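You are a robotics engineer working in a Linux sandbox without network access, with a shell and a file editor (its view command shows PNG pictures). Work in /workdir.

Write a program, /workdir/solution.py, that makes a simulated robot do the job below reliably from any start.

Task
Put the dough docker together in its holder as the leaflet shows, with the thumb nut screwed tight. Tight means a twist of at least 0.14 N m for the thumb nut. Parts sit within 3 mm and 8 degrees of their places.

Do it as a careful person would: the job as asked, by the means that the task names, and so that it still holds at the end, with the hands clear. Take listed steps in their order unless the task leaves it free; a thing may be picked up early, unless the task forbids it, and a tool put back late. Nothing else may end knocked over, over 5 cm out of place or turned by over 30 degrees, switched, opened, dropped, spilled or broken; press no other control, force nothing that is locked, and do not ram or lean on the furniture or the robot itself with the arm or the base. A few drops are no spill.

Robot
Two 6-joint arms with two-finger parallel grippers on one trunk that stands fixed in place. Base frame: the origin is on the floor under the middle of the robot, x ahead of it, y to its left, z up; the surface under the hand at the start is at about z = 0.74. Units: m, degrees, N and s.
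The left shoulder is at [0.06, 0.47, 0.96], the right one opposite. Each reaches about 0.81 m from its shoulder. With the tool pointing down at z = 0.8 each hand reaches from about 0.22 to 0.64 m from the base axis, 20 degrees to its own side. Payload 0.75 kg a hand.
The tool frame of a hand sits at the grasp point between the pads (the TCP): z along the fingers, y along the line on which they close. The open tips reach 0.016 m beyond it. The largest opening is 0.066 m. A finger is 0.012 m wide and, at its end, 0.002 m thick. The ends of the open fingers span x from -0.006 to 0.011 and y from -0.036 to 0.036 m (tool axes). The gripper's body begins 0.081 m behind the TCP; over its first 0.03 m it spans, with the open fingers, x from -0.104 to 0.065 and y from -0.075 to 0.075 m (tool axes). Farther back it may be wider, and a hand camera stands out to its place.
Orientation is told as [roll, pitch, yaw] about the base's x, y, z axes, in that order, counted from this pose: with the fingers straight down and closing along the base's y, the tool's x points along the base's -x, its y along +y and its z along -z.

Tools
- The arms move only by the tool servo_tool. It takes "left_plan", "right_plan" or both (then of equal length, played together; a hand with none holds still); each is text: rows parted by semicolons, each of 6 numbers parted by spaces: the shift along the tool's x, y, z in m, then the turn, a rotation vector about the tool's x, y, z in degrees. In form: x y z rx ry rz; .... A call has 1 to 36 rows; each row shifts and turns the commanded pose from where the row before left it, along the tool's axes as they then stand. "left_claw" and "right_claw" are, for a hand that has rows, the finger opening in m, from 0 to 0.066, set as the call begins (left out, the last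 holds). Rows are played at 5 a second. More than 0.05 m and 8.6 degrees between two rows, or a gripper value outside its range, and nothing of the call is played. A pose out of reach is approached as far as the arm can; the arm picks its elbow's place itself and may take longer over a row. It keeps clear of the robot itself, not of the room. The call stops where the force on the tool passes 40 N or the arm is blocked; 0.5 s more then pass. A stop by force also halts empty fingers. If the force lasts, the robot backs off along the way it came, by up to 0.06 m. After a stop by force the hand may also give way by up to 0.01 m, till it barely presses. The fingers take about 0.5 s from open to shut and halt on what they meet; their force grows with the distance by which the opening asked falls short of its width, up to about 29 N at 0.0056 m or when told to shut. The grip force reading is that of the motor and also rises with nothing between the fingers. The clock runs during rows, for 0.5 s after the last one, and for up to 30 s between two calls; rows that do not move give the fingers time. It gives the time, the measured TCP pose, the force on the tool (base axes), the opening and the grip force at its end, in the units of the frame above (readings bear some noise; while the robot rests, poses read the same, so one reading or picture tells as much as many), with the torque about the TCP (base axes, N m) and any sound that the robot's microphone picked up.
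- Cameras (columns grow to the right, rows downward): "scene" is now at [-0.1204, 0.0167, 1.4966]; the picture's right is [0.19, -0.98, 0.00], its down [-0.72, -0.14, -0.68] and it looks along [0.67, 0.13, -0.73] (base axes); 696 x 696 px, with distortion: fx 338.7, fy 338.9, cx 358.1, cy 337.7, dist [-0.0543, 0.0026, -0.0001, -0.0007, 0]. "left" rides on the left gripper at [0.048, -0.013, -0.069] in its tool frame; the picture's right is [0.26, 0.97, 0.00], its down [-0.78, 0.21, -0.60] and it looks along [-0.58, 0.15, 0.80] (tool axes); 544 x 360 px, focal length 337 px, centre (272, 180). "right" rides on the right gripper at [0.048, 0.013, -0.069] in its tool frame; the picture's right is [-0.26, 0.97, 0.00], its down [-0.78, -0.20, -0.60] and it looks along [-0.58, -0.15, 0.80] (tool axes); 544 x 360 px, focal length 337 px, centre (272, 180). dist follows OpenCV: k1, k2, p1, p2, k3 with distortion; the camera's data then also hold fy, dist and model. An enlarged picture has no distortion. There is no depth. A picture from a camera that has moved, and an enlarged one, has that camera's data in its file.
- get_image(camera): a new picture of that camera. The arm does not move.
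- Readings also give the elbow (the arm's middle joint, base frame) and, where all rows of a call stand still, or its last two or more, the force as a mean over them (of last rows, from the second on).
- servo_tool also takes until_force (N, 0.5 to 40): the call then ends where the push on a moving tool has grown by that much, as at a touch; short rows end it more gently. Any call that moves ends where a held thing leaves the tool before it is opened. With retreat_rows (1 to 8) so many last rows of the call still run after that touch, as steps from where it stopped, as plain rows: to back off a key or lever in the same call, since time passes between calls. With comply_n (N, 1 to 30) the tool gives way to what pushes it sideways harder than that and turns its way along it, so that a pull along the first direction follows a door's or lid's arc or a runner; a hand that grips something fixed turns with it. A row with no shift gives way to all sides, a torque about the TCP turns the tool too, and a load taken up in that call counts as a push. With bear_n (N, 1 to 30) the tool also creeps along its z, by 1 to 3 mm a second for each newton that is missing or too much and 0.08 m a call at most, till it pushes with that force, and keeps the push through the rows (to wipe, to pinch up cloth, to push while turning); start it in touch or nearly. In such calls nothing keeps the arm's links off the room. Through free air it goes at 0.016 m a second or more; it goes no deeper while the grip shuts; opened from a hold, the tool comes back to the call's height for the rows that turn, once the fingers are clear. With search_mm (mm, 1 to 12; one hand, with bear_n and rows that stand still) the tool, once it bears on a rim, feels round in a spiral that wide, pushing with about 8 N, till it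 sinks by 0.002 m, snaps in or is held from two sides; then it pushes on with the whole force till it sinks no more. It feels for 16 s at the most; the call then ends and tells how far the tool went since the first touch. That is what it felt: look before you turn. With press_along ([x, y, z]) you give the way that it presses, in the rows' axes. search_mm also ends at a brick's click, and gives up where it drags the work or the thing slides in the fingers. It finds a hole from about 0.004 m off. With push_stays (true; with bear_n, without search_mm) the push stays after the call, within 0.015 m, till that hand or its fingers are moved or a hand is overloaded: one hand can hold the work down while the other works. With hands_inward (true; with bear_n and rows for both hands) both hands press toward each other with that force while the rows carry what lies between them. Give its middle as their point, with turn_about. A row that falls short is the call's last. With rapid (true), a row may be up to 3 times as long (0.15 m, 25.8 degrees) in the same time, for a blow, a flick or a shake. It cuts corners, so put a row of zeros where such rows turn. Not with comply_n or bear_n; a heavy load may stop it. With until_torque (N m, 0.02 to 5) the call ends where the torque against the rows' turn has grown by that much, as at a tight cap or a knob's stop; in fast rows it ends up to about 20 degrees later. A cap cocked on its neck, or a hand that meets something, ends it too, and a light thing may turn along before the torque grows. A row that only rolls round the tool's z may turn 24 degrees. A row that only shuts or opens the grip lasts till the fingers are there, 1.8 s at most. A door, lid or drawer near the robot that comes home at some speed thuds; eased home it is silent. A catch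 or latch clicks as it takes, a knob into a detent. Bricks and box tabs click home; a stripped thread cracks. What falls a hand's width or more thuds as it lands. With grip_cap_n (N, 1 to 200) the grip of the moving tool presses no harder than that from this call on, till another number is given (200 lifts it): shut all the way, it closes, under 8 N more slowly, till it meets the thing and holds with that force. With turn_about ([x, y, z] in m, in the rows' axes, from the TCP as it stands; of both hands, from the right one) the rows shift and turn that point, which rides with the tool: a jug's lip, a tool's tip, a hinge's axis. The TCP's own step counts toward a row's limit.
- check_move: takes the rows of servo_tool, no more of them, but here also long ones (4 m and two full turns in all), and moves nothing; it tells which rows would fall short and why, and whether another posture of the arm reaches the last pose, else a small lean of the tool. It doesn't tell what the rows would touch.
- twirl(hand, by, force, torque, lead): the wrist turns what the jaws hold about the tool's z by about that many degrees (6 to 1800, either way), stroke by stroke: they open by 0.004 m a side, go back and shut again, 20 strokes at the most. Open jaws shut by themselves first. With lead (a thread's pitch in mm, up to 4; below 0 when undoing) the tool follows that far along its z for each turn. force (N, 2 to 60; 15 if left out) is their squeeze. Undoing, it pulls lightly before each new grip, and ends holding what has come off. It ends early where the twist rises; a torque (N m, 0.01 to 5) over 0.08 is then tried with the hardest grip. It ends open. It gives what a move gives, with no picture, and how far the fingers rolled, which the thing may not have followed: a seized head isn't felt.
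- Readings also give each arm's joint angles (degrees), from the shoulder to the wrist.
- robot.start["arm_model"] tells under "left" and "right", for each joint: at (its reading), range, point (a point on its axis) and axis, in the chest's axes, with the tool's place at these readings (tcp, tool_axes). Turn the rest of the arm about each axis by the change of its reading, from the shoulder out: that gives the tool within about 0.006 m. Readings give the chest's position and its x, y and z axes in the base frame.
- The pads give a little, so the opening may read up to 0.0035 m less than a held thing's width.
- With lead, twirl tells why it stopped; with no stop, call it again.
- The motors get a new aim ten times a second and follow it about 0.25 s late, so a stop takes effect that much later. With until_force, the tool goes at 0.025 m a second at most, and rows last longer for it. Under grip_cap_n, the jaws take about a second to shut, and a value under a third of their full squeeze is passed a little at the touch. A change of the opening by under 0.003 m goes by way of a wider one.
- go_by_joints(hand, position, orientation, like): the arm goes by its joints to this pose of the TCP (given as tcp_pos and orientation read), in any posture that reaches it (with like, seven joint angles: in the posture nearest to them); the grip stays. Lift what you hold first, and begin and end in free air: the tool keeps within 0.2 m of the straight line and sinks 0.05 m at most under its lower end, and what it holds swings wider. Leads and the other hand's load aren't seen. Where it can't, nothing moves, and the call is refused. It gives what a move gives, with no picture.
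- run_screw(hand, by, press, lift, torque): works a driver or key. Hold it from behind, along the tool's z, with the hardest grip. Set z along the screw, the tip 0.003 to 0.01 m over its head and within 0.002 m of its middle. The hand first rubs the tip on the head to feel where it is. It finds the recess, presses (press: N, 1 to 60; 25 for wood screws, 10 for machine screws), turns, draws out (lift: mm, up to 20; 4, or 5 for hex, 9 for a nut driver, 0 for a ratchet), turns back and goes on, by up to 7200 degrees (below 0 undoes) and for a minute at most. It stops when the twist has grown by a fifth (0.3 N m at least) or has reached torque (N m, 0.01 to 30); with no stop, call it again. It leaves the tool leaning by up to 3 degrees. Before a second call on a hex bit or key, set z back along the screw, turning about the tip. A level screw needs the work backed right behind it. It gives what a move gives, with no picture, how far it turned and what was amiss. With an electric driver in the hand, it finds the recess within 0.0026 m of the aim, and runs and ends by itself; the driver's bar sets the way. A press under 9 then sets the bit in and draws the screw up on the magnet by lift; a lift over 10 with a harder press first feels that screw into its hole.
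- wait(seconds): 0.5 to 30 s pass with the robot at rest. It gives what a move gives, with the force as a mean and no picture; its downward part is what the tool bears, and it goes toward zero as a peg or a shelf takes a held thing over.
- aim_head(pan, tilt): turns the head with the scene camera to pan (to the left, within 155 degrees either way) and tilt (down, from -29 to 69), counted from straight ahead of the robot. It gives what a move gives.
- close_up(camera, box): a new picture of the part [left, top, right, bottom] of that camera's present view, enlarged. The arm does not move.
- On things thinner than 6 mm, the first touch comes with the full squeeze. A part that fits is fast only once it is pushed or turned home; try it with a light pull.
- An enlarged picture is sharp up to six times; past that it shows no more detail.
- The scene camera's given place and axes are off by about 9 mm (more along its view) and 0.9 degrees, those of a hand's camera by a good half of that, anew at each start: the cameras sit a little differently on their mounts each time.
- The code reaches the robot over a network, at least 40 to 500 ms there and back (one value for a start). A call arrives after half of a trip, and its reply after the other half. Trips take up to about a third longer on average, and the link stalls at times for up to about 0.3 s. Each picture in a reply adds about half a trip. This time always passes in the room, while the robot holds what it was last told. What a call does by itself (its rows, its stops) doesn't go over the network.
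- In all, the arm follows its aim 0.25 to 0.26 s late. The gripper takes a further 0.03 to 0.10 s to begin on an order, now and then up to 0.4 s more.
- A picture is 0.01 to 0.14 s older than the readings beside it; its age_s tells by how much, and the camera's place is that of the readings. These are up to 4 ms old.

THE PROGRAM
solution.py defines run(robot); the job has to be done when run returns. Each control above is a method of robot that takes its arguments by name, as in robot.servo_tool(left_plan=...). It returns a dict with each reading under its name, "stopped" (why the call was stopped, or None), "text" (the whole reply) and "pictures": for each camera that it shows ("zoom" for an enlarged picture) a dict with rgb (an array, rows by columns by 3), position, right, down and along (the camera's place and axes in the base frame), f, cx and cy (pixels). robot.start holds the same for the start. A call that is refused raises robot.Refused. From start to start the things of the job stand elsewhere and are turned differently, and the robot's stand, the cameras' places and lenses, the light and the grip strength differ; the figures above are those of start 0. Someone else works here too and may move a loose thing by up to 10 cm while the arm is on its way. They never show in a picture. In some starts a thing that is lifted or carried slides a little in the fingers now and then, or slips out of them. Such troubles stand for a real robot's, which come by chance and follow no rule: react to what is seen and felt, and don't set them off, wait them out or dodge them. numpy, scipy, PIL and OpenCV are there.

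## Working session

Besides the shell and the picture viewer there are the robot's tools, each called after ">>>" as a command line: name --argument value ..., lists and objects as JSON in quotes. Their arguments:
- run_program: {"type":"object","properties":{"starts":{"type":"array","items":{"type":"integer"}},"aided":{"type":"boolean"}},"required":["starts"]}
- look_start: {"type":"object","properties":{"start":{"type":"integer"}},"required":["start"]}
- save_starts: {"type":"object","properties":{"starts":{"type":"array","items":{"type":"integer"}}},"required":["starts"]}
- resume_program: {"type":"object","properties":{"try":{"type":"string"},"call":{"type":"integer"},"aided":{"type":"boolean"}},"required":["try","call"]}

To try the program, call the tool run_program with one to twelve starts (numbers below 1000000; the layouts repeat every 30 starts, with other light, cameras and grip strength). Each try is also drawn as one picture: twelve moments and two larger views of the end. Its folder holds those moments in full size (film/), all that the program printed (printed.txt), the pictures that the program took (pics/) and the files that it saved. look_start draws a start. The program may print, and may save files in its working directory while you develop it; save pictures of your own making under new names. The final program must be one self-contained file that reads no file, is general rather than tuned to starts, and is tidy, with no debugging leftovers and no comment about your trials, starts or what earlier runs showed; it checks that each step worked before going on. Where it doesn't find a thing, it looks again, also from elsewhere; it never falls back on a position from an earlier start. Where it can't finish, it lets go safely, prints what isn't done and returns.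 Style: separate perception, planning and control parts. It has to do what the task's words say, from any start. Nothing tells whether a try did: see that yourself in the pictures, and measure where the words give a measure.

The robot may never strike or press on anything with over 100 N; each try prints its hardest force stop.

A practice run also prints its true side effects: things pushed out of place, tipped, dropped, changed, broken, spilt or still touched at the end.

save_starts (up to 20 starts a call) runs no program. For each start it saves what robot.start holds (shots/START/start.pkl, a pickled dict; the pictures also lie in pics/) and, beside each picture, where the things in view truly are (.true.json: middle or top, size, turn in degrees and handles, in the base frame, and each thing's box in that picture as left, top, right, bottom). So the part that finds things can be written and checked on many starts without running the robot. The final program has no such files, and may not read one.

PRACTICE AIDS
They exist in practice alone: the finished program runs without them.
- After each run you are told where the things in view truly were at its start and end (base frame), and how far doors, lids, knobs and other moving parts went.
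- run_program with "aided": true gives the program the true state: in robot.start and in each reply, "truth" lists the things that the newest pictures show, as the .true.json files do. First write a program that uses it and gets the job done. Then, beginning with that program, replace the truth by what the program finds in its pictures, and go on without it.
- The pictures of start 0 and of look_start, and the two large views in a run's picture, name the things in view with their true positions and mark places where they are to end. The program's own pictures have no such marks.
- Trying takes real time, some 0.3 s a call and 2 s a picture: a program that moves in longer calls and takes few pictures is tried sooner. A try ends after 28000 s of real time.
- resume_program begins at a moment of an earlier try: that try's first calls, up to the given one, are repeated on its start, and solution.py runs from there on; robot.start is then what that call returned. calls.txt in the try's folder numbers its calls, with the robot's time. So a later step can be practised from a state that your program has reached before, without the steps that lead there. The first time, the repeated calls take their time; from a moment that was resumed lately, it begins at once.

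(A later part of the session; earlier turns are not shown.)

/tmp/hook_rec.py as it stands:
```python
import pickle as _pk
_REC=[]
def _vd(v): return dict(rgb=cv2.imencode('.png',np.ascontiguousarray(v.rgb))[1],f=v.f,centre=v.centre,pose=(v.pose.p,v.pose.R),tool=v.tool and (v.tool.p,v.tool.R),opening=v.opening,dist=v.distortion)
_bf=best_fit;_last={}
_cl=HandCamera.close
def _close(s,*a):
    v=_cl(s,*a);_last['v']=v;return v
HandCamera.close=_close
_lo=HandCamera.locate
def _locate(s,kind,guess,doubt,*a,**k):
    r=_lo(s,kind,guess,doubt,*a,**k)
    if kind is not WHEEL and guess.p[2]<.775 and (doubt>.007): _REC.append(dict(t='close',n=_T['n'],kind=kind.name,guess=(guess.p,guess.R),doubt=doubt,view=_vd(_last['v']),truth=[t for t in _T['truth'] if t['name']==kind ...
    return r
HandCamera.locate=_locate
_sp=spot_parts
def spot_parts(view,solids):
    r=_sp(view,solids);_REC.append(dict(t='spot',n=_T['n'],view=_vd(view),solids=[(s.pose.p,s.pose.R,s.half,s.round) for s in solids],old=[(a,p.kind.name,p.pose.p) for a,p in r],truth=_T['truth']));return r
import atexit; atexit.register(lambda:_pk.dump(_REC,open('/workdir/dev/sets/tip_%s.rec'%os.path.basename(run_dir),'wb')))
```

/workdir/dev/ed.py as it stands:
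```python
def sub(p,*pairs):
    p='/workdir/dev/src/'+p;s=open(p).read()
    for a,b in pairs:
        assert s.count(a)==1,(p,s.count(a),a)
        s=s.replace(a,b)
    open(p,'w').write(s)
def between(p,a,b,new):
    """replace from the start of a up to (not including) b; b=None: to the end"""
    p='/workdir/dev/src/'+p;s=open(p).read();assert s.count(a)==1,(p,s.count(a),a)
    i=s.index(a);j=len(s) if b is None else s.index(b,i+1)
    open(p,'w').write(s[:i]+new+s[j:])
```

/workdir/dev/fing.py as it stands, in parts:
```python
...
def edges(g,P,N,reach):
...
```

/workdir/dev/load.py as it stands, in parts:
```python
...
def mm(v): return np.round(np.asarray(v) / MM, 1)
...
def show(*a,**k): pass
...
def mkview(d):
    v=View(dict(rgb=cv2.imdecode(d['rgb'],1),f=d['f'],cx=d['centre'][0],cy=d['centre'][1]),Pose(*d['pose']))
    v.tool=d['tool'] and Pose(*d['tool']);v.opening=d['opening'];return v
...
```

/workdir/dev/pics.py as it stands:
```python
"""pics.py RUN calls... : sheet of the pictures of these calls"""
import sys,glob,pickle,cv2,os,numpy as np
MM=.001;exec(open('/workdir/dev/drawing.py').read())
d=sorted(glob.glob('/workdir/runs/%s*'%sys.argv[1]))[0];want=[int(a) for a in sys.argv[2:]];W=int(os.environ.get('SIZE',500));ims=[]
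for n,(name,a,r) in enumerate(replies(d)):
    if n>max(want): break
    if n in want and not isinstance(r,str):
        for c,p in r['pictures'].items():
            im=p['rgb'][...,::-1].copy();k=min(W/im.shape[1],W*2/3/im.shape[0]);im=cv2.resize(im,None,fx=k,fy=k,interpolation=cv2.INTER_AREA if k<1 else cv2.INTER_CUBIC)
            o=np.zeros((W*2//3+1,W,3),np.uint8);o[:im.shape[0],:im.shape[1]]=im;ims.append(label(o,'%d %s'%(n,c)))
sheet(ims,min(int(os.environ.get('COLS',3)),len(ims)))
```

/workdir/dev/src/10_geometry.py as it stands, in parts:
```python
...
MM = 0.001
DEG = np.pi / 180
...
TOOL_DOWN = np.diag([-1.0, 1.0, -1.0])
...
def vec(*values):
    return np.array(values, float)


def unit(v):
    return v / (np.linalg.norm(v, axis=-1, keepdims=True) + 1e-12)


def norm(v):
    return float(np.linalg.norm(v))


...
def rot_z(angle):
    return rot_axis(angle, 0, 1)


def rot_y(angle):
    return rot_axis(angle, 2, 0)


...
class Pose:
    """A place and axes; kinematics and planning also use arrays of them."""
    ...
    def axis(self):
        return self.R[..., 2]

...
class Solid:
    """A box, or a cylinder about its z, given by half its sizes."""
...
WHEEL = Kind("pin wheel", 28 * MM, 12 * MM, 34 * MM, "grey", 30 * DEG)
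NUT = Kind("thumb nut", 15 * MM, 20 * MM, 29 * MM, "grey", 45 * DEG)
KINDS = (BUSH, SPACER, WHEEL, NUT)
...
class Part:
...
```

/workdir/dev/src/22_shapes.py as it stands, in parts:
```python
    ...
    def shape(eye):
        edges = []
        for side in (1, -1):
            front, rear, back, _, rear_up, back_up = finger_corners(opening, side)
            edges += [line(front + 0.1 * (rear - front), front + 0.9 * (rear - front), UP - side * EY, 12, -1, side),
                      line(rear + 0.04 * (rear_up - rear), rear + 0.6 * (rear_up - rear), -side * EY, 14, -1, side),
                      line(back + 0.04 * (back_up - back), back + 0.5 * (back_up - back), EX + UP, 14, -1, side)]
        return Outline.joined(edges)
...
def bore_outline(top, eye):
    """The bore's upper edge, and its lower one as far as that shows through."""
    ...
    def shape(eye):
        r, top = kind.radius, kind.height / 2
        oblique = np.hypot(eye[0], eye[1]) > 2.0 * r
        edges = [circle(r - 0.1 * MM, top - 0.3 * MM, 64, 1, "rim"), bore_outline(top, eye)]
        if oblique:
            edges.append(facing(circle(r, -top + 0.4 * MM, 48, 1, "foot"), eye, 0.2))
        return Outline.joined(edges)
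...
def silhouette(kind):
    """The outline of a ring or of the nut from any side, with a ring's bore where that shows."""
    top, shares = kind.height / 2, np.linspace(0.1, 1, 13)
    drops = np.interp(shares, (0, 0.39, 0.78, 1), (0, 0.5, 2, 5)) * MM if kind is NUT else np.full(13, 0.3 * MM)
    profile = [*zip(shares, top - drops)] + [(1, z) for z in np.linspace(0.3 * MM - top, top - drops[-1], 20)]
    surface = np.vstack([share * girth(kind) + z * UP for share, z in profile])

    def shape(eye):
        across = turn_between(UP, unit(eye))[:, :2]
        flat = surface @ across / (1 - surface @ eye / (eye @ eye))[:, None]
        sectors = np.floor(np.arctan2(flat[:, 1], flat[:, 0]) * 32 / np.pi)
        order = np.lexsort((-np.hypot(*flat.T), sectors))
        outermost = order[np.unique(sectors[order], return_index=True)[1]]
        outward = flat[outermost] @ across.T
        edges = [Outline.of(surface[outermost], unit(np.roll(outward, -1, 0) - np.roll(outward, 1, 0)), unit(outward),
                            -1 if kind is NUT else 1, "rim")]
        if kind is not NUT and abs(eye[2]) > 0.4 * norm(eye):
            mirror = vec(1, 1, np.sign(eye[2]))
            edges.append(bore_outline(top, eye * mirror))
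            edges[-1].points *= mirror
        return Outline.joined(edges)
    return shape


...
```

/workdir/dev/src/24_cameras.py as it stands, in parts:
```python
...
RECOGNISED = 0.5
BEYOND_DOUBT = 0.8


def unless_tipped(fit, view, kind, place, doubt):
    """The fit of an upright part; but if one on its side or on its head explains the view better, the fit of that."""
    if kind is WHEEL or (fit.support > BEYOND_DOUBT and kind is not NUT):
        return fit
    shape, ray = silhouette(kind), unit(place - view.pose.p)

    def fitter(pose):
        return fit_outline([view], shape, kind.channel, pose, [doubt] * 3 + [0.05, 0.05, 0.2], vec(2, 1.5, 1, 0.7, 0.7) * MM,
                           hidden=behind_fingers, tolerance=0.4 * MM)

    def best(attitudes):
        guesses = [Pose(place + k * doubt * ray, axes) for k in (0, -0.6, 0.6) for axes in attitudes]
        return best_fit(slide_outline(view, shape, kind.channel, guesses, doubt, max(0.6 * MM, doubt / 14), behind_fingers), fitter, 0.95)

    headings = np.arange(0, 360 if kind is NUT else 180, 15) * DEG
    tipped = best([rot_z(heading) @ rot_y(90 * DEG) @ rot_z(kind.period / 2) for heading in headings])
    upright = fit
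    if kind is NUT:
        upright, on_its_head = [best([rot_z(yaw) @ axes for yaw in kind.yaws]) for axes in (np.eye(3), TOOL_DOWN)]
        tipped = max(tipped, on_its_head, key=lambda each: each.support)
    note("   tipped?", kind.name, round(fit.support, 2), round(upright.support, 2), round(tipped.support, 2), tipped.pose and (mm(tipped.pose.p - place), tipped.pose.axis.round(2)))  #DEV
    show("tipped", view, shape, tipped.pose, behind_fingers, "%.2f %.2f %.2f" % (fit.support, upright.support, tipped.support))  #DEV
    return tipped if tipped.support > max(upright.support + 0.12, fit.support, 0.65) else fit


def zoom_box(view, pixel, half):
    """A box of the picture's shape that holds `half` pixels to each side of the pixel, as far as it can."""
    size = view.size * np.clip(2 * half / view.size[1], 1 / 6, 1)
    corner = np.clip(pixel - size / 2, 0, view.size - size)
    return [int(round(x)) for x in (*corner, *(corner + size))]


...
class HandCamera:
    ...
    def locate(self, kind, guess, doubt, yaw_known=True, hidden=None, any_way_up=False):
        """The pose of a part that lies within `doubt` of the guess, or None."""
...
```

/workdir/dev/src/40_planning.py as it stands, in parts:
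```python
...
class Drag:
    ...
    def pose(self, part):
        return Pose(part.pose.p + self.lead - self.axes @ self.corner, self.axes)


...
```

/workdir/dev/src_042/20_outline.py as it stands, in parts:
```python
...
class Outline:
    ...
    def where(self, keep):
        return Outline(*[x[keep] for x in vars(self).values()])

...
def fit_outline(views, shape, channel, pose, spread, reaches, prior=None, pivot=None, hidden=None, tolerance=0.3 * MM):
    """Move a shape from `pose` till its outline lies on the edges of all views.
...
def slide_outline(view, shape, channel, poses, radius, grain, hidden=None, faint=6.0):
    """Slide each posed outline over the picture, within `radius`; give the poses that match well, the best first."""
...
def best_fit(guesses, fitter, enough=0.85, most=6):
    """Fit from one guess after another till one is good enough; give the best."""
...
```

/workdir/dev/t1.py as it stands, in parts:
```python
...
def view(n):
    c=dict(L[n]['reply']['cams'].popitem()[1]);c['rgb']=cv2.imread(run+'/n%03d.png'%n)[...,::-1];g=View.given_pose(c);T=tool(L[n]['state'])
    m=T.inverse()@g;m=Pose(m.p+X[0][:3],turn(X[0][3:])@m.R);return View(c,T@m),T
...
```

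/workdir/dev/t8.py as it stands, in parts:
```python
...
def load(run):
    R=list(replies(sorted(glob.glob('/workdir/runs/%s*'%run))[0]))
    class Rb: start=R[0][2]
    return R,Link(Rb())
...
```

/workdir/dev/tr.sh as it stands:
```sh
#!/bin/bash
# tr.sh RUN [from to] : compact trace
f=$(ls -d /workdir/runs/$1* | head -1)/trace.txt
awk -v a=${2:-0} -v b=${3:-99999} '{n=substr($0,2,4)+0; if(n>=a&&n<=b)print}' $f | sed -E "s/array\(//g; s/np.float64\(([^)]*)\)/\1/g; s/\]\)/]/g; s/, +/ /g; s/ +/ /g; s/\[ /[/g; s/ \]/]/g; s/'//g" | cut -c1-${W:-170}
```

```bash
cd /workdir; for s in 0 5 8 11 16; do echo "== $s"; W=210 dev/tr.sh 043_start$s | grep -E "XX|tipped\?|dragged|survey|STOP" | awk '/XX tipped/{on=1} on||/XX/' | grep -v -E "tipped\? .* (0\.[0-5][0-9]?|0\.0) (\(|None)" | cut -c1-200 | head -40; done; W=200 dev/tr.sh 043_start3
```

```text
== 0
[49 93.2] XX tipped thumb nut [530. -129.5 750.] 355.0
[69 129.1] XX tipped wheel spacer [590. 390.5 744.9] 295.0
[94 172.0] XX tipped end bush [250. -49.5 745.5] 115.0
[100 179.2] tipped? wheel spacer 0.16 0.16 0.86 ([2. 1.7 -4.] [-0.48 0.87 0.07])
[100 179.2] tipped? thumb nut 0.84 0.75 0.73 ([6.3 -3.8 -4.4] [-0.02 -0.02 -1.])
[100 179.2] tipped? end bush 0.2 0.2 0.8 ([1.9 0.6 -4.9] [-0.46 0.89 0.01])
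[100 179.2] tipped? thumb nut 0.88 0.77 0.75 ([0.3 -2.4 2.4] [-0.03 -0.02 -1.])
[100 179.2] survey 0 0 0 0
[100 179.2] XX truth [(end bush [0.255 -0.052 0.753] 27.0 90) (wheel spacer [0.588 0.391 0.75] -157.0 90) (thumb nut [0.534 -0.126 0.754] 87.0 90)]
[100 179.2] XX world [(wheel spacer [589.9 390.6 750.5] [-0.48 0.88 0.]) (end bush [253.4 -52.1 754.] [-0.46 0.89 0.])]
[100 179.2] XX topple wheel spacer (left 1.5 [-5.7 10.4 4.6] [10.6 -19.1 2.2] [0.21 0.22 -0.95])
[102 196.3] tipped? wheel spacer 0.22 0.22 0.91 ([-2.9 -3.4 -3.6] [-0.43 0.9 -0.01])
[110 205.3] dragged [-0.4 0.2 -0.8] [-5.0 0.9 2.2]
[113 207.7] XX truth [(end bush [0.255 -0.052 0.753] 27.0 90) (thumb nut [0.534 -0.126 0.754] 87.0 90)]
[113 207.7] XX world [(end bush [253.4 -52.1 754.] [-0.46 0.89 0.])]
[113 207.7] XX topple end bush (left 1.4 [-5.7 11.1 6.3] [10.3 -20. 2.2] [-0.29 0.38 -0.88])
[115 215.2] tipped? end bush 0.2 0.2 0.8 ([-3.5 -6. -1.6] [-0.56 0.83 -0.04])
[120 221.5] dragged [0.7 1.6 -3.3] [-3.3 5.2 0.3]
[123 224.0] XX truth [(thumb nut [0.534 -0.126 0.754] 87.0 90)]
[123 224.0] XX world []
== 5
[60 128.9] XX tipped thumb nut [250. -45.4 750.] 130.0
[64 137.8] XX TROUBLE the wheel spacer is not where it was
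[84 179.8] XX tipped end bush [290. 74.6 745.5] 185.0
[88 187.6] tipped? end bush 0.3 0.3 0.99 ([-0.1 0.2 -0.8] [0.99 0.11 -0.])
[88 187.6] tipped? thumb nut 0.48 0.48 0.88 ([1.2 1.1 3.] [0.61 -0.79 -0.03])
[88 187.6] tipped? thumb nut 0.5 0.56 0.88 ([2. 1.2 3.3] [0.61 -0.79 -0.03])
[88 187.6] survey 0 0 0 0
[88 187.6] XX truth [(end bush [0.292 0.072 0.753] 96.0 90) (thumb nut [0.266 -0.045 0.754] -143.0 90)]
[88 187.6] XX world [(end bush [290.2 75.6 754.] [0.99 0.11 -0.]) (thumb nut [265.1 -41.6 755.] [0.61 -0.79 -0.])]
[88 187.6] XX topple end bush (left 1.2 [12.4 1.4 6.3] [-22.4 -2.6 2.3] [0.23 0.81 -0.54])
[90 200.2] tipped? end bush 0.51 0.51 0.89 ([0.7 2.9 -2.] [1. 0.09 -0.01])
[99 210.2] dragged [-0.2 0.8 -2.6] [4.7 -3.3 -3.0]
[102 212.7] XX truth [(thumb nut [0.266 -0.045 0.754] -143.0 90)]
[102 212.7] XX world [(thumb nut [265.1 -41.6 755.] [0.61 -0.79 -0.])]
[102 212.7] XX wrong way
[102 212.7] XX topple thumb nut (left 6.3 [-10.4 13.4 3.3] [16.5 -21.3 16.2] [0.57 -0.57 -0.59])
[104 217.9] tipped? thumb nut 0.57 0.62 0.89 ([1.2 -3.3 0.3] [0.58 -0.81 -0.03])
[110 225.8] dragged [-1.8 1.4 -2.] [-2.4 3.2 1.3]
[112 227.4] tipped? thumb nut 0.9 0.89 0.91 ([-4.4 5.2 -6.4] [-0.01 -0.01 -1.])
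[113 228.8] XX truth [(thumb nut [0.279 -0.062 0.75] 145.0 180)]
[113 228.8] XX world []
== 8
[53 113.6] XX tipped thumb nut [410. 155.5 750.] 40.0
[57 125.6] XX TROUBLE the wheel spacer is not where it was
[81 171.8] XX tipped end bush [330. -144.5 745.5] 320.0
[86 179.1] tipped? thumb nut 0.93 0.97 0.97 ([4.1 -0.8 -5.6] [0. 0. -1.])
[86 179.1] tipped? end bush 0.22 0.22 1.0 ([0.9 -0.4 -1.7] [-0.73 0.68 0.])
[86 179.1] tipped? thumb nut 0.93 0.97 0.95 ([3.9 -1.9 -5.3] [0. -0. -1.])
[86 179.1] tipped? end bush 0.23 0.23 1.0 ([-0.7 0.1 0.9] [-0.73 0.68 -0.])
[86 179.1] survey 0 2 0 0
[88 193.9] tipped? wheel spacer 0.16 0.16 1.0 ([10. -2.7 -8.4] [-0.98 0.2 -0.])
[88 193.9] tipped? thumb nut 0.41 0.45 0.62 ([5.8 -3.9 -3.7] [-0.84 0.54 -0.])
[88 193.9] tipped? thumb nut 0.74 0.66 0.61 ([-2.1 -3.3 -2.3] [-0. -0.01 -1.])
[88 193.9] survey 0 0 0 0
[88 193.9] XX truth [(end bush [0.333 -0.154 0.753] -134.0 90) (thumb nut [0.402 0.129 0.75] -51.0 180)]
[88 193.9] XX world [(end bush [332.1 -149.9 754.] [-0.73 0.68 0.]) (wheel spacer [311.6 -241.4 750.5] [-0.98 0.2 -0.])]
[88 193.9] XX topple end bush (right 2.0 [-9.1 8.5 6.3] [16.4 -15.4 2.2] [-0.32 0.8 -0.5])
[92 214.9] tipped? end bush 0.29 0.29 0.91 ([-5.3 5.4 -7.] [-0.76 0.65 0.02])
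[101 226.1] dragged [0.2 -0.7 -3.7] [1.0 4.7 -2.4]
[104 228.8] XX truth [(thumb nut [0.402 0.129 0.75] -51.0 180)]
[104 228.8] XX world [(wheel spacer [311.6 -241.4 750.5] [-0.98 0.2 -0.])]
[104 228.8] XX topple wheel spacer (right 1.6 [11.6 -2.3 4.6] [-21.4 4.3 2.2] [-0.47 0.58 -0.67])
[107 237.5] tipped? end bush 0.28 0.28 0.65 ([-0.2 -2.3 9.4] [0.14 0.99 -0.])
[107 237.5] tipped? thumb nut 0.74 0.61 0.78 ([0.9 5. 8.3] [-0.96 -0.29 0.])
[107 237.5] tipped? thumb nut 0.93 0.95 0.91 ([3.5 6. 5.3] [0.01 0.01 -1.])
[107 237.5] XX TROUBLE the wheel spacer is not where it was
[107 237.5] XX truth [(thumb nut [0.402 0.129 0.75] -51.0 180)]
[112 246.1] tipped? thumb nut 0.94 0.97 0.97 ([4.3 -0.7 -5.9] [0. 0. -1.])
[112 246.1] tipped? thumb nut 0.94 0.97 0.97 ([4. -1.8 -5.4] [0. -0. -1.])
[112 246.1] survey 0 1 0 0
[114 259.4] tipped? wheel spacer 0.73 0.73 0.62 ([-0.5 0.1 -0.5] [-0.53 0.85 -0.01])
[114 259.4] tipped? wheel spacer 0.2 0.2 0.96 ([5.7 -1.7 -6.4] [1. -0.07 -0.01])
[114 259.4] tipped? thumb nut 0.98 0.97 1.0 ([4. 11.7 -2.2] [-0. -0.01 -1.])
[114 259.4] survey 0 0 0 0
[114 259.4] XX truth [(thumb nut [0.402 0.129 0.75] -51.0 180)]
[114 259.4] XX world []
== 11
[61 143.9] XX tipped thumb nut [510. -430.9 750.] 275.0
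[80 182.9] XX tipped wheel spacer [410. 149.1 744.9] 65.0
[98 221.7] XX tipped end bush [270. -130.9 745.5] 115.0
[106 228.0] tipped? wheel spacer 0.22 0.22 0.91 ([4. 1.1 -5.9] [0.36 0.93 -0.02])
[106 228.0] tipped? wheel spacer 0.24 0.24 0.89 ([3.8 1.1 -5.6] [0.37 0.93 -0.02])
[106 228.0] tipped? end bush 0.23 0.23 0.91 ([1.5 -0. -4.] [-0.51 0.86 0.])
[106 228.0] tipped? wheel spacer 0.63 0.63 0.75 ([-0.9 -1. -0.8] [0.32 0.95 -0.])
[106 228.0] tipped? thumb nut 0.61 0.53 0.78 ([-5.7 4.5 4.2] [-0.17 0.99 -0.])
[106 228.0] tipped? end bush 0.26 0.26 0.83 ([1.3 0.1 -3.6] [-0.52 0.86 0.01])
[106 228.0] tipped? wheel spacer 0.6 0.6 0.75 ([1.7 -1.9 -4.1] [0.33 0.94 0.01])
[106 228.0] tipped? thumb nut 0.61 0.61 0.67 ([3.4 -2.9 -2.2] [0. 0. -1.])
[106 228.0] tipped? thumb nut 0.39 0.52 0.62 ([3.7 -4. -1.6] [-0.5 -0.86 -0.02])
[106 228.0] tipped? end bush 0.26 0.26 0.86 ([3.2 -0.6 -7.6] [-0.51 0.86 0.01])
[106 228.0] tipped? wheel spacer 0.59 0.59 0.73 ([1.5 -1.9 -4.1] [0.32 0.95 0.])
[106 228.0] tipped? thumb nut 0.57 0.52 0.78 ([-5.5 0.9 4.7] [0.19 -0.98 -0.])
[106 228.0] tipped? end bush 0.23 0.23 0.83 ([1.5 -0.1 -4.2] [-0.51 0.86 0.01])
[106 228.0] tipped? wheel spacer 0.59 0.59 0.77 ([-3.7 0.2 3.5] [0.32 0.95 0.])
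[106 228.0] tipped? thumb nut 0.46 0.56 0.61 ([-0.8 0.1 5.2] [0.52 0.85 0.01])
[106 228.0] tipped? thumb nut 0.44 0.41 0.66 ([1.7 -3.2 2.2] [-0.65 -0.76 0.02])
[106 228.0] survey 0 0 0 0
[106 228.0] XX truth [(wheel spacer [0.402 0.144 0.75] -21.0 90) (end bush [0.26 -0.135 0.753] 30.0 90) (thumb nut [0.518 -0.419 0.754] 11.0 90)]
[106 228.0] XX world [(wheel spacer [402. 144.3 750.5] [0.36 0.93 -0.]) (end bush [260.2 -136.4 754.] [-0.51 0.86 0.]) (thumb nut [520.8 -420. 755.] [-0.17 0.99 -0.]) (wheel spacer [457.1 -210. 750.5]
[106 228.0] XX topple wheel spacer (left 1.1 [-4.3 -11.1 4.6] [7.9 20.4 2.2] [0.21 -0.74 -0.63])
[109 255.7] tipped? wheel spacer 0.43 0.43 0.88 ([9.6 7.9 3.2] [0.4 0.92 0.05])
[114 263.0] dragged [-0.4 -1.4 -0.8] [1.1 -3.4 -2.5]
[117 266.0] XX truth [(end bush [0.26 -0.135 0.753] 30.0 90) (thumb nut [0.518 -0.419 0.754] 11.0 90)]
[117 266.0] XX world [(end bush [260.2 -136.4 754.] [-0.51 0.86 0.]) (thumb nut [520.8 -420. 755.] [-0.17 0.99 -0.]) (wheel spacer [457.1 -210. 750.5] [0.32 0.95 0.])]
[117 266.0] XX topple end bush (left 1.3 [-6.4 10.8 6.3] [11.5 -19.4 2.2] [0.4 -0.8 -0.44])
[120 277.6] tipped? end bush 0.3 0.3 0.64 ([-1.5 -6.5 -2.6] [-0.45 0.89 -0.04])
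[121 277.6] tipped? end bush 0.43 0.43 0.82 ([0. 3.5 1.2] [-0.5 0.86 -0.03])
[121 277.6] tipped? thumb nut 0.49 0.49 0.64 ([4.8 -9.4 -5.9] [0.43 -0.9 0.01])
[121 277.6] XX TROUBLE the end bush is not where it was
[121 277.6] XX truth [(end bush [0.26 -0.135 0.753] 30.0 90) (thumb nut [0.518 -0.419 0.754] 11.0 90)]
[121 277.6] XX world [(thumb nut [520.8 -420. 755.] [-0.17 0.99 -0.]) (wheel spacer [457.1 -210. 750.5] [0.32 0.95 0.]) (end bush [258.5 -141.1 754.] [-0.5 0.86 -0.])]
[121 277.6] XX wrong way
[121 277.6] XX topple thumb nut (right 7.2 [2.8 -16.8 3.3] [-4.5 26.6 16.2] [-0.21 0.2 -0.96])
[124 291.8] tipped? thumb nut 0.4 0.38 0.92 ([1.1 3. 1.2] [-0.02 1. -0.08])
[130 300.5] dragged [-0.9 0.5 -0.8] [3.6 0.0 -2.8]
[132 302.2] tipped? thumb nut 0.96 0.98 0.98 ([-0.6 -5. -6.1] [0. 0.04 -1.])
[133 303.8] XX truth [(end bush [0.26 -0.135 0.753] 30.0 90) (thumb nut [0.514 -0.398 0.75] 47.0 180)]
== 16
[59 130.0] XX tipped thumb nut [330. -257.7 750.] 270.0
[80 174.5] XX tipped wheel spacer [590. 242.3 744.9] 15.0
[104 218.3] XX tipped end bush [410. -217.7 745.5] 5.0
[112 223.5] tipped? wheel spacer 0.6 0.6 0.91 ([3. 1. -4.9] [0.95 0.3 -0.01])
[112 223.5] tipped? wheel spacer 0.61 0.61 0.91 ([3.6 1.2 -5.5] [0.96 0.29 -0.01])
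[112 223.5] tipped? wheel spacer 0.61 0.61 0.86 ([3.2 1.2 -5.2] [0.96 0.29 -0.01])
[112 223.5] tipped? wheel spacer 0.6 0.6 0.88 ([-1.1 -0.4 -0.4] [0.95 0.3 0.])
[112 223.5] tipped? end bush 0.29 0.29 0.93 ([2.6 -0.6 -4.4] [0.98 0.18 -0.02])
[112 223.5] tipped? thumb nut 0.45 0.52 0.95 ([2.7 0.3 -3.] [-0.12 0.99 0.04])
[112 223.5] tipped? end bush 0.29 0.29 0.95 ([2.1 -0.4 -3.7] [0.98 0.19 -0.02])
[112 223.5] tipped? thumb nut 0.43 0.48 0.94 ([0.9 1.3 0.] [-0.11 0.99 0.04])
[112 223.5] survey 0 0 0 0
[8 13.8] holder (0.85 [452.8 23.3 732.3])
[11 16.6] anchor 0.93 0.99
[13 23.2] holder by hand 0.68 ([449. 12.5 731.7] [-0.5 0.5])
[13 23.2] holder [446.9 14.7 740.] -89.9 leaflet [649.7 -38. 740.] 0.7
[16 33.2] tip 0.53 ([448.3 20.7 922.2] [1.4 6. -10.8] [-2.3 -0.2]) {flanks: 0.68 cone: 0.56 face: 0.38}
[21 50.9] tip 0.4 ([435. 2.9 953.5] [-11.9 -11.8 20.5] [-3.4 -0.9]) {flanks: 0.29 cone: 0.81 face: 0.09}
```

```bash
cd /workdir; TAG=tip SIZE=300 python3 dev/replay.py 043_start3 16 21 --quiet >/dev/null; cp /tmp/a.png /tmp/c1.png; SIZE=400 COLS=4 python3 dev/pics.py 043_start5 104 112; cp /tmp/a.png /tmp/c2.png;  SIZE=400 COLS=4 python3 dev/pics.py 043_start11 132; cp /tmp/a.png /tmp/c3.png; TAG=tipped SIZE=200 COLS=8 python3 dev/replay.py 043_start8 86 114 --quiet > /dev/null; cp /tmp/a.png /tmp/c4.png
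python3 - <<'E'
import cv2,numpy as np
a=[cv2.imread('/tmp/c%d.png'%i) for i in (1,2,3,4)]
a[0]=a[0][:, :600]
top=np.zeros((300,1800,3),np.uint8);x=0
for i in a[:3]: top[:i.shape[0],x:x+i.shape[1]]=i;x+=i.shape[1]
b=np.zeros((a[3].shape[0],1800,3),np.uint8);b[:,:a[3].shape[1]]=a[3]
cv2.imwrite('/tmp/b.png',np.vstack([top,b]))
E
```

```text
Traceback (most recent call last):
  File "/workdir/dev/replay.py", line 36, in <module>
    try: _run(Player())
         ~~~~^^^^^^^^^^
  File "/workdir/runs/043_start3/solution.py", line 2621, in run
    job.prepare(); job.surveyor.survey()
                   ~~~~~~~~~~~~~~~~~~~^^
  File "/workdir/runs/043_start3/solution.py", line 2406, in survey
    self.anchor()
    ~~~~~~~~~~~^^
  File "/workdir/runs/043_start3/solution.py", line 2331, in anchor
    world.holder = Pose(vec(*find_place()[:2], TABLE_Z), world.holder.R)
                             ~~~~~~~~~~^^
  File "/workdir/runs/043_start3/solution.py", line 2351, in axle_by_hand
    raise Trouble("no hand finds the axle")
Trouble: no hand finds the axle
```

View /tmp/b.png

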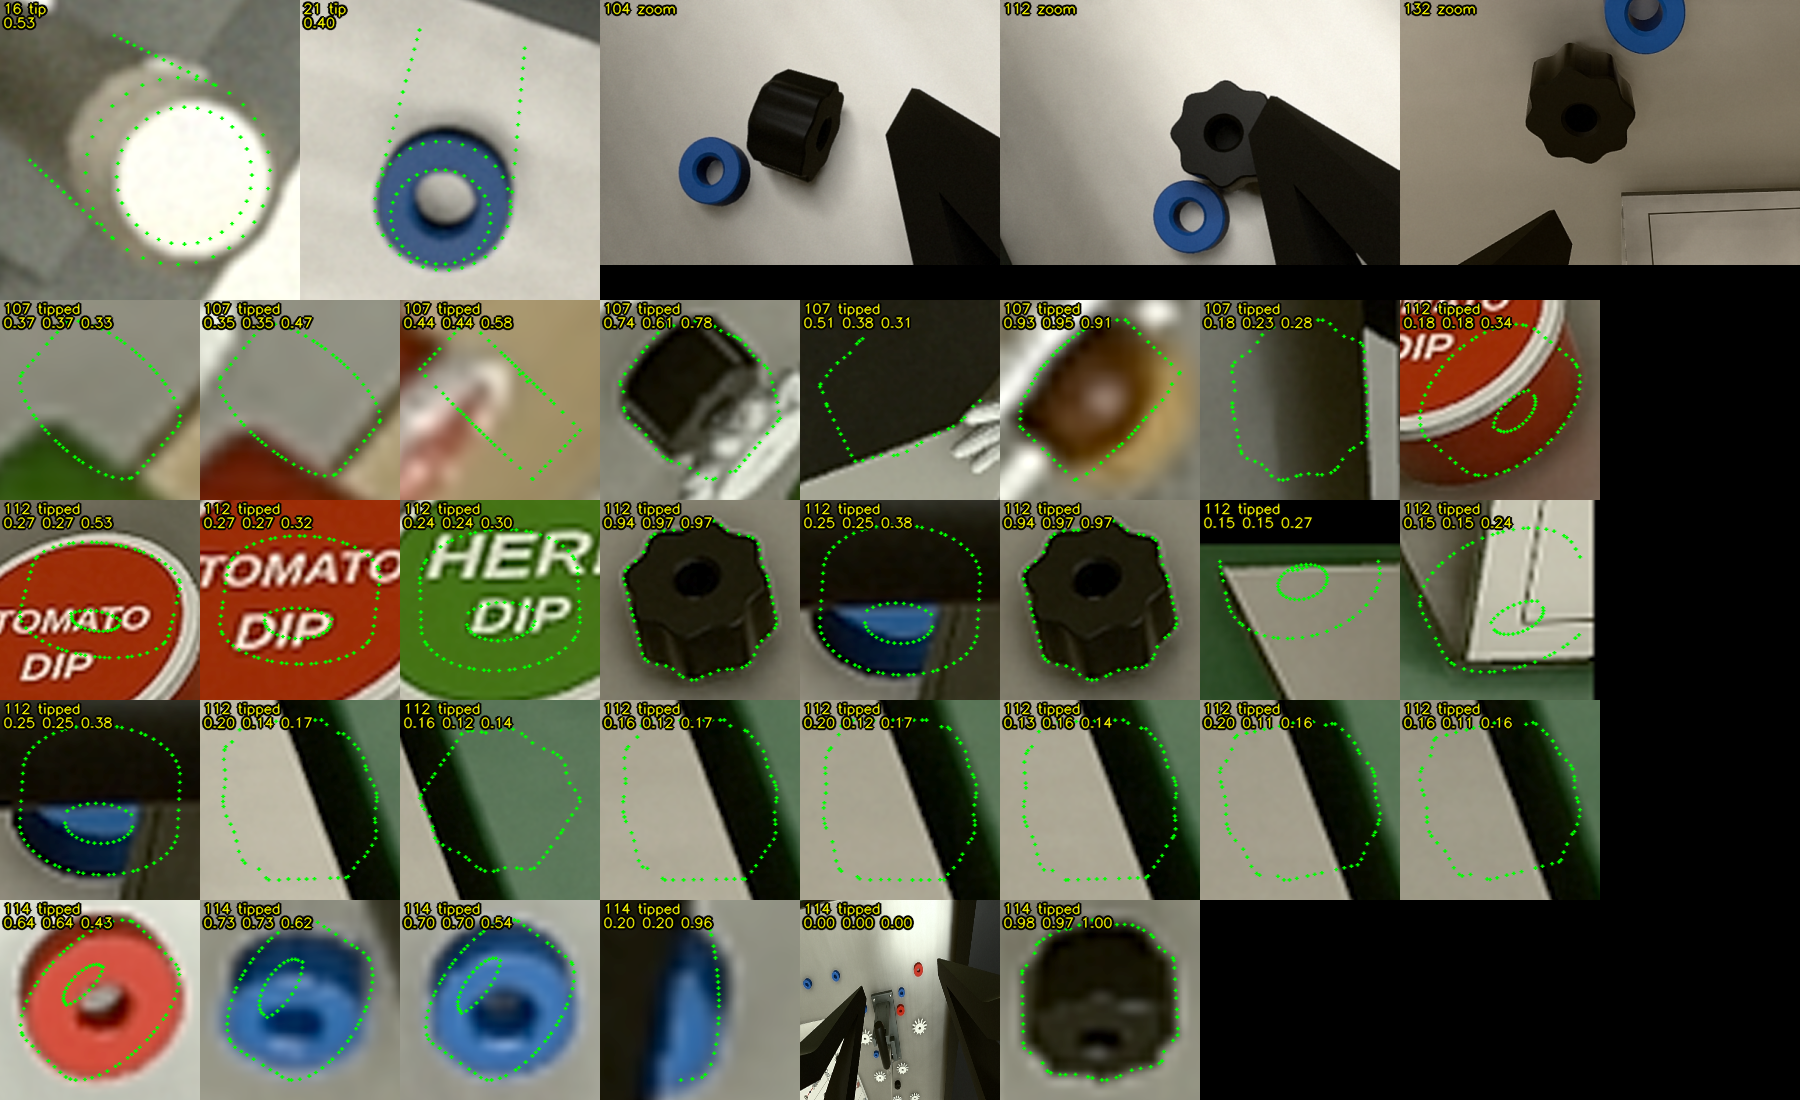

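```bash
cd /workdir; cat > /tmp/e6.py <<'E'
exec(open('/workdir/dev/ed.py').read())
sub('22_shapes.py',
('''        if kind is not NUT and abs(eye[2]) > 0.4 * norm(eye):
            mirror = vec(1, 1, np.sign(eye[2]))
            edges.append(bore_outline(top, eye * mirror))
            edges[-1].points *= mirror
''','''        if (-eye[2] if kind is NUT else abs(eye[2])) > 0.4 * norm(eye):
            mirror = vec(1, 1, np.sign(eye[2]))
            bore = bore_outline(top, eye * mirror)
            edges.append(replace(bore, points=bore.points * mirror).where((bore.groups == "bore") | (kind is not NUT)))
'''),
("with a ring's bore where that shows","with its bore where that shows"))
between('24_cameras.py','def unless_tipped(','def zoom_box(','''def unless_tipped(fit, view, kind, place, doubt):
    """The fit of an upright part; but if one on its side or on its head explains the view clearly better, the fit of that."""
    if kind is WHEEL or (fit.support > 0.75 and kind is not NUT):
        return fit
    shape, ray = silhouette(kind), unit(place - view.pose.p)

    def fitter(pose):
        return fit_outline([view], shape, kind.channel, pose, [doubt] * 3 + [0.05, 0.05, 0.2], vec(2, 1.5, 1, 0.7, 0.7) * MM,
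                           tolerance=0.4 * MM)

    def best(attitudes):
        guesses = [Pose(place + k * doubt * ray, axes) for k in (0, -0.6, 0.6) for axes in attitudes]
        return best_fit(slide_outline(view, shape, kind.channel, guesses, doubt, max(0.6 * MM, doubt / 14)), fitter, 0.95)

    headings = np.arange(0, 360 if kind is NUT else 180, 15) * DEG
    on_its_side = best([rot_z(heading) @ rot_y(90 * DEG) @ rot_z(kind.period / 2) for heading in headings])
    note("   tipped?", kind.name, round(fit.support, 2), round(on_its_side.support, 2), on_its_side.pose and (mm(on_its_side.pose.p - place), on_its_side.pose.axis.round(2))) if on_its_side.support > 0.55 else None  #DEV
    show("tipped", view, shape, on_its_side.pose, None, "%.2f %.2f" % (fit.support, on_its_side.support))  #DEV
    if kind is not NUT:
        return on_its_side if on_its_side.support > max(fit.support + 0.25, 0.6) else fit
    upright, on_its_head = [best([rot_z(yaw) @ axes for yaw in kind.yaws]) for axes in (np.eye(3), TOOL_DOWN)]
    note("   head?", round(fit.support, 2), round(upright.support, 2), round(on_its_head.support, 2), on_its_head.groups) if on_its_head.support > 0.5 else None  #DEV
    if on_its_head.groups.get("bore", 0) > 0.55 and on_its_head.support > max(on_its_side.support, upright.support - 0.2, 0.65):
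        return on_its_head
    return on_its_side if on_its_side.support > max(upright.support + 0.12, fit.support, 0.65) else fit


''')
sub('24_cameras.py',('BEYOND_DOUBT = 0.8\n',''))
E
python3 /tmp/e6.py; sed -i 's/doubt,\*a,\*\*k):/doubt,*a,**k):/' /tmp/hook_rec.py
(for r in 043_start5 043_start8 ; do HOOK=/tmp/hook_rec.py TAG=none python3 dev/replay.py $r --quiet >/dev/null 2>&1; done &
for r in 043_start11 043_start0; do HOOK=/tmp/hook_rec.py TAG=none python3 dev/replay.py $r --quiet > /dev/null 2>&1; done; wait)
cat > dev/t54.py <<'E'
exec(open('/workdir/dev/load.py').read())
def mk(d):
    v=mkview(d);v.distortion=d['dist'];return v
K={k.name:k for k in KINDS};notes=[]
def note(*a): notes.append(a)
class Cam(HandCamera):
    def __init__(s,v): s.v=v
    def close(s,*a): return s.v
def att(t): return t and ('side' if 45<t.get('tilt',0)<135 else 'head' if t.get('tilt',0)>135 and 'nut' in t['name'] else 'up')
def mine(p): return p and ('up' if p.upright else 'side' if p.on_its_side else 'head')
from collections import Counter
C=Counter()
def near(e,kind,p):
    t=min([t for t in e['truth'] if t['name']==kind.name],key=lambda t:norm(vec(*t['centre'])-p),default=None)
    return t if t and norm(vec(*t['centre'])-p)<.05 else None
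for f in sorted(sum([glob.glob('/workdir/dev/sets/tip_*%s.rec'%a) for a in sys.argv[1:]],[])):
    for e in pickle.load(open(f,'rb')):
        notes.clear()
        if e['t']=='close':
            kind=K[e['kind']];pose=Cam(mk(e['view'])).locate(kind,Pose(e['guess'][0]),e['doubt'],False,any_way_up=True)
            a,b=mine(pose and Part(kind,pose)),att(near(e,kind,e['guess'][0]));C['close',kind.name[-4:],b,a]+=1
            if (a!=b and b) or kind is NUT: print(f[-11:-4],e['n'],kind.name,'true',b,'mine',a,[(n[0].strip(),*[x for x in n[1:] if isinstance(x,float)],*[round(x.get('bore',-1),2) for x in n[1:] if isinstance(x,dict)]) for n in notes[1:]])
        else:
            v=mk(e['view'])
            for s,p in spot_parts(v,[Solid(Pose(a,b),c,d) for a,b,c,d in e['solids']]):
                a,b=mine(p),att(near(e,p.kind,p.pose.p));C['spot',p.kind.name[-4:],b,a]+=1
                if a!='up' and a!=b: print(f[-11:-4],e['n'],'SPOT',p.kind.name,'true',b,'mine',a,round(s,2),mm(p.pose.p))
for k in sorted(C,key=str): print(k,C[k])
E
(python3 dev/t54.py start5 start8 start64 > /tmp/o1 & python3 dev/t54.py start11 start0 start93 > /tmp/o2; wait); cat /tmp/o1 /tmp/o2
```

```text
start64 458 thumb nut true up mine up [('tipped?', 0.84, 0.66), ('head?', 0.84, 0.92, 0.62, 0.0)]
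_start5 34 SPOT thumb nut true None mine side 0.81 [346.4 742.1 755. ]
_start5 36 thumb nut true up mine up [('tipped?', 0.86, 0.58), ('head?', 0.86, 1.0, 0.69, 0.06)]
_start5 90 end bush true side mine up [('tipped?', 0.51, 0.59)]
_start5 104 thumb nut true side mine side [('tipped?', 0.57, 0.89)]
_start5 112 thumb nut true head mine up [('head?', 0.9, 0.66, 0.59, 0.53)]
_start8 34 SPOT wheel spacer true None mine side 0.73 [339.6 384.5 750.5]
_start8 36 thumb nut true up mine up [('head?', 1.0, 1.0, 0.67, 0.0)]
_start8 106 wheel spacer true up mine None []
_start8 107 SPOT end bush true None mine side 0.65 [326.2 695.  754. ]
_start8 107 SPOT thumb nut true head mine side 0.78 [388.8 101.4 755. ]
('close', ' nut', 'head', 'up') 1
('close', ' nut', 'side', 'side') 1
('close', ' nut', 'up', 'up') 3
('close', 'acer', 'up', 'up') 8
('close', 'acer', 'up', None) 1
('close', 'acer', None, None) 1
('close', 'bush', 'side', 'side') 1
('close', 'bush', 'side', 'up') 1
('close', 'bush', 'up', 'up') 8
('spot', ' nut', 'head', 'head') 5
('spot', ' nut', 'head', 'side') 1
('spot', ' nut', 'side', 'side') 2
('spot', ' nut', 'up', 'up') 5
('spot', ' nut', None, 'side') 1
('spot', ' nut', None, 'up') 5
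('spot', 'acer', 'up', 'up') 59
('spot', 'acer', None, 'side') 1
('spot', 'bush', 'side', 'side') 3
('spot', 'bush', 'up', 'up') 23
('spot', 'bush', None, 'side') 1
('spot', 'bush', None, 'up') 1
('spot', 'heel', 'up', 'up') 60
start93 427 thumb nut true up mine up [('tipped?', 0.83, 0.56), ('head?', 0.83, 0.83, 0.67, 0.15)]
_start0 29 thumb nut true up mine up [('head?', 0.94, 0.95, 0.64, 0.0)]
start11 39 SPOT wheel spacer true up mine side 0.66 [ 455.5 -200.3  750.5]
start11 42 thumb nut true up mine up [('head?', 1.0, 1.0, 0.67, 0.0)]
start11 106 SPOT thumb nut true None mine side 0.66 [ 400.3 -396.7  755. ]
start11 120 end bush true side mine None []
start11 124 thumb nut true side mine side [('tipped?', 0.4, 0.92)]
start11 132 thumb nut true head mine head [('tipped?', 0.96, 0.58), ('head?', 0.96, 0.98, 0.99, 1.0)]
('close', ' nut', 'head', 'head') 1
('close', ' nut', 'side', 'side') 1
('close', ' nut', 'up', 'up') 3
('close', 'acer', 'side', 'side') 2
('close', 'acer', 'up', 'up') 10
('close', 'bush', 'side', 'side') 2
('close', 'bush', 'side', None) 1
('close', 'bush', 'up', 'up') 6
('spot', ' nut', 'side', 'side') 2
('spot', ' nut', 'side', 'up') 3
('spot', ' nut', 'up', 'up') 11
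('spot', ' nut', None, 'side') 1
('spot', ' nut', None, 'up') 3
('spot', 'acer', 'side', 'side') 3
('spot', 'acer', 'up', 'side') 1
('spot', 'acer', 'up', 'up') 72
('spot', 'acer', None, 'up') 1
('spot', 'bush', 'side', 'side') 6
('spot', 'bush', 'up', 'up') 17
('spot', 'heel', 'up', 'up') 91
('spot', 'heel', None, 'up') 2
```

```bash
cd /workdir; ls dev dev/src; wc -l dev/src/*.py; cat dev/final.sh; cat dev/build.sh
```

```text
dev:
an5.py
ba.py
build.sh
calls.py
dims.py
drawing.py
drops.py
e1.py
e2.py
e3.py
e4.py
e5.py
ed.py
ends.py
final.sh
fing.pkl
fing.py
fing2.py
grips.py
harness.py
hook_dump.py
hook_dump2.py
ins.py
joints.py
kicks.py
kicks2.py
lib.py
load.py
meas.py
misses.py
mock.py
mont.py
nuts.py
pics.py
plot.py
replay.py
scenecal0.pkl
sets
src
src_020
src_022
src_023
src_025
src_042
sv.py
t1.py
t10.py
t11.py
t12.py
t13.py
t14.py
t15.py
t2.py
t20.py
t21.py
t22.py
t23.py
t24.py
t25.py
t3.py
t4.py
t5.py
t50.py
t51.py
t52.py
t53.py
t54.py
t6.py
t7.py
t8.py
t9.py
texts.py
touch.py
touch2.py
tr.sh
tries.py
truths.py
twists.py
vis.py
x1.py
x2.py
x3.py
x30.py
x31.py
x32.py
x4.py
x40.py
x41.py
x5.py
x50.py
xcommon.py
yaws.py

dev/src:
10_geometry.py
20_outline.py
22_shapes.py
24_cameras.py
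26_survey.py
40_planning.py
42_strategy.py
50_control.py
52_hand.py
53_nut.py
54_survey.py
60_job.py
   339 dev/src/10_geometry.py
   241 dev/src/20_outline.py
   145 dev/src/22_shapes.py
   218 dev/src/24_cameras.py
   151 dev/src/26_survey.py
   369 dev/src/40_planning.py
   156 dev/src/42_strategy.py
   200 dev/src/50_control.py
   345 dev/src/52_hand.py
   123 dev/src/53_nut.py
   155 dev/src/54_survey.py
   138 dev/src/60_job.py
  2580 total
#!/bin/bash
# final.sh : clean build into solution.py
cd /workdir
cat dev/src/*.py | grep -v '#DEV$' > solution.py
python3 -m py_compile solution.py && ! grep -n 'note(\|show(\| mm(\| dg(\|DEV' solution.py
wc -l solution.py
#!/bin/bash
# build.sh "[experiment.py ...]" [RUN CALL] : dev build into solution.py
cd /workdir
cat dev/src/*.py $1 dev/harness.py > solution.py
if [ -n "$2" ]; then echo "RESUME = ('$2', $3)" >> solution.py; else echo "RESUME = None" >> solution.py; fi
python3 -m py_compile solution.py
```

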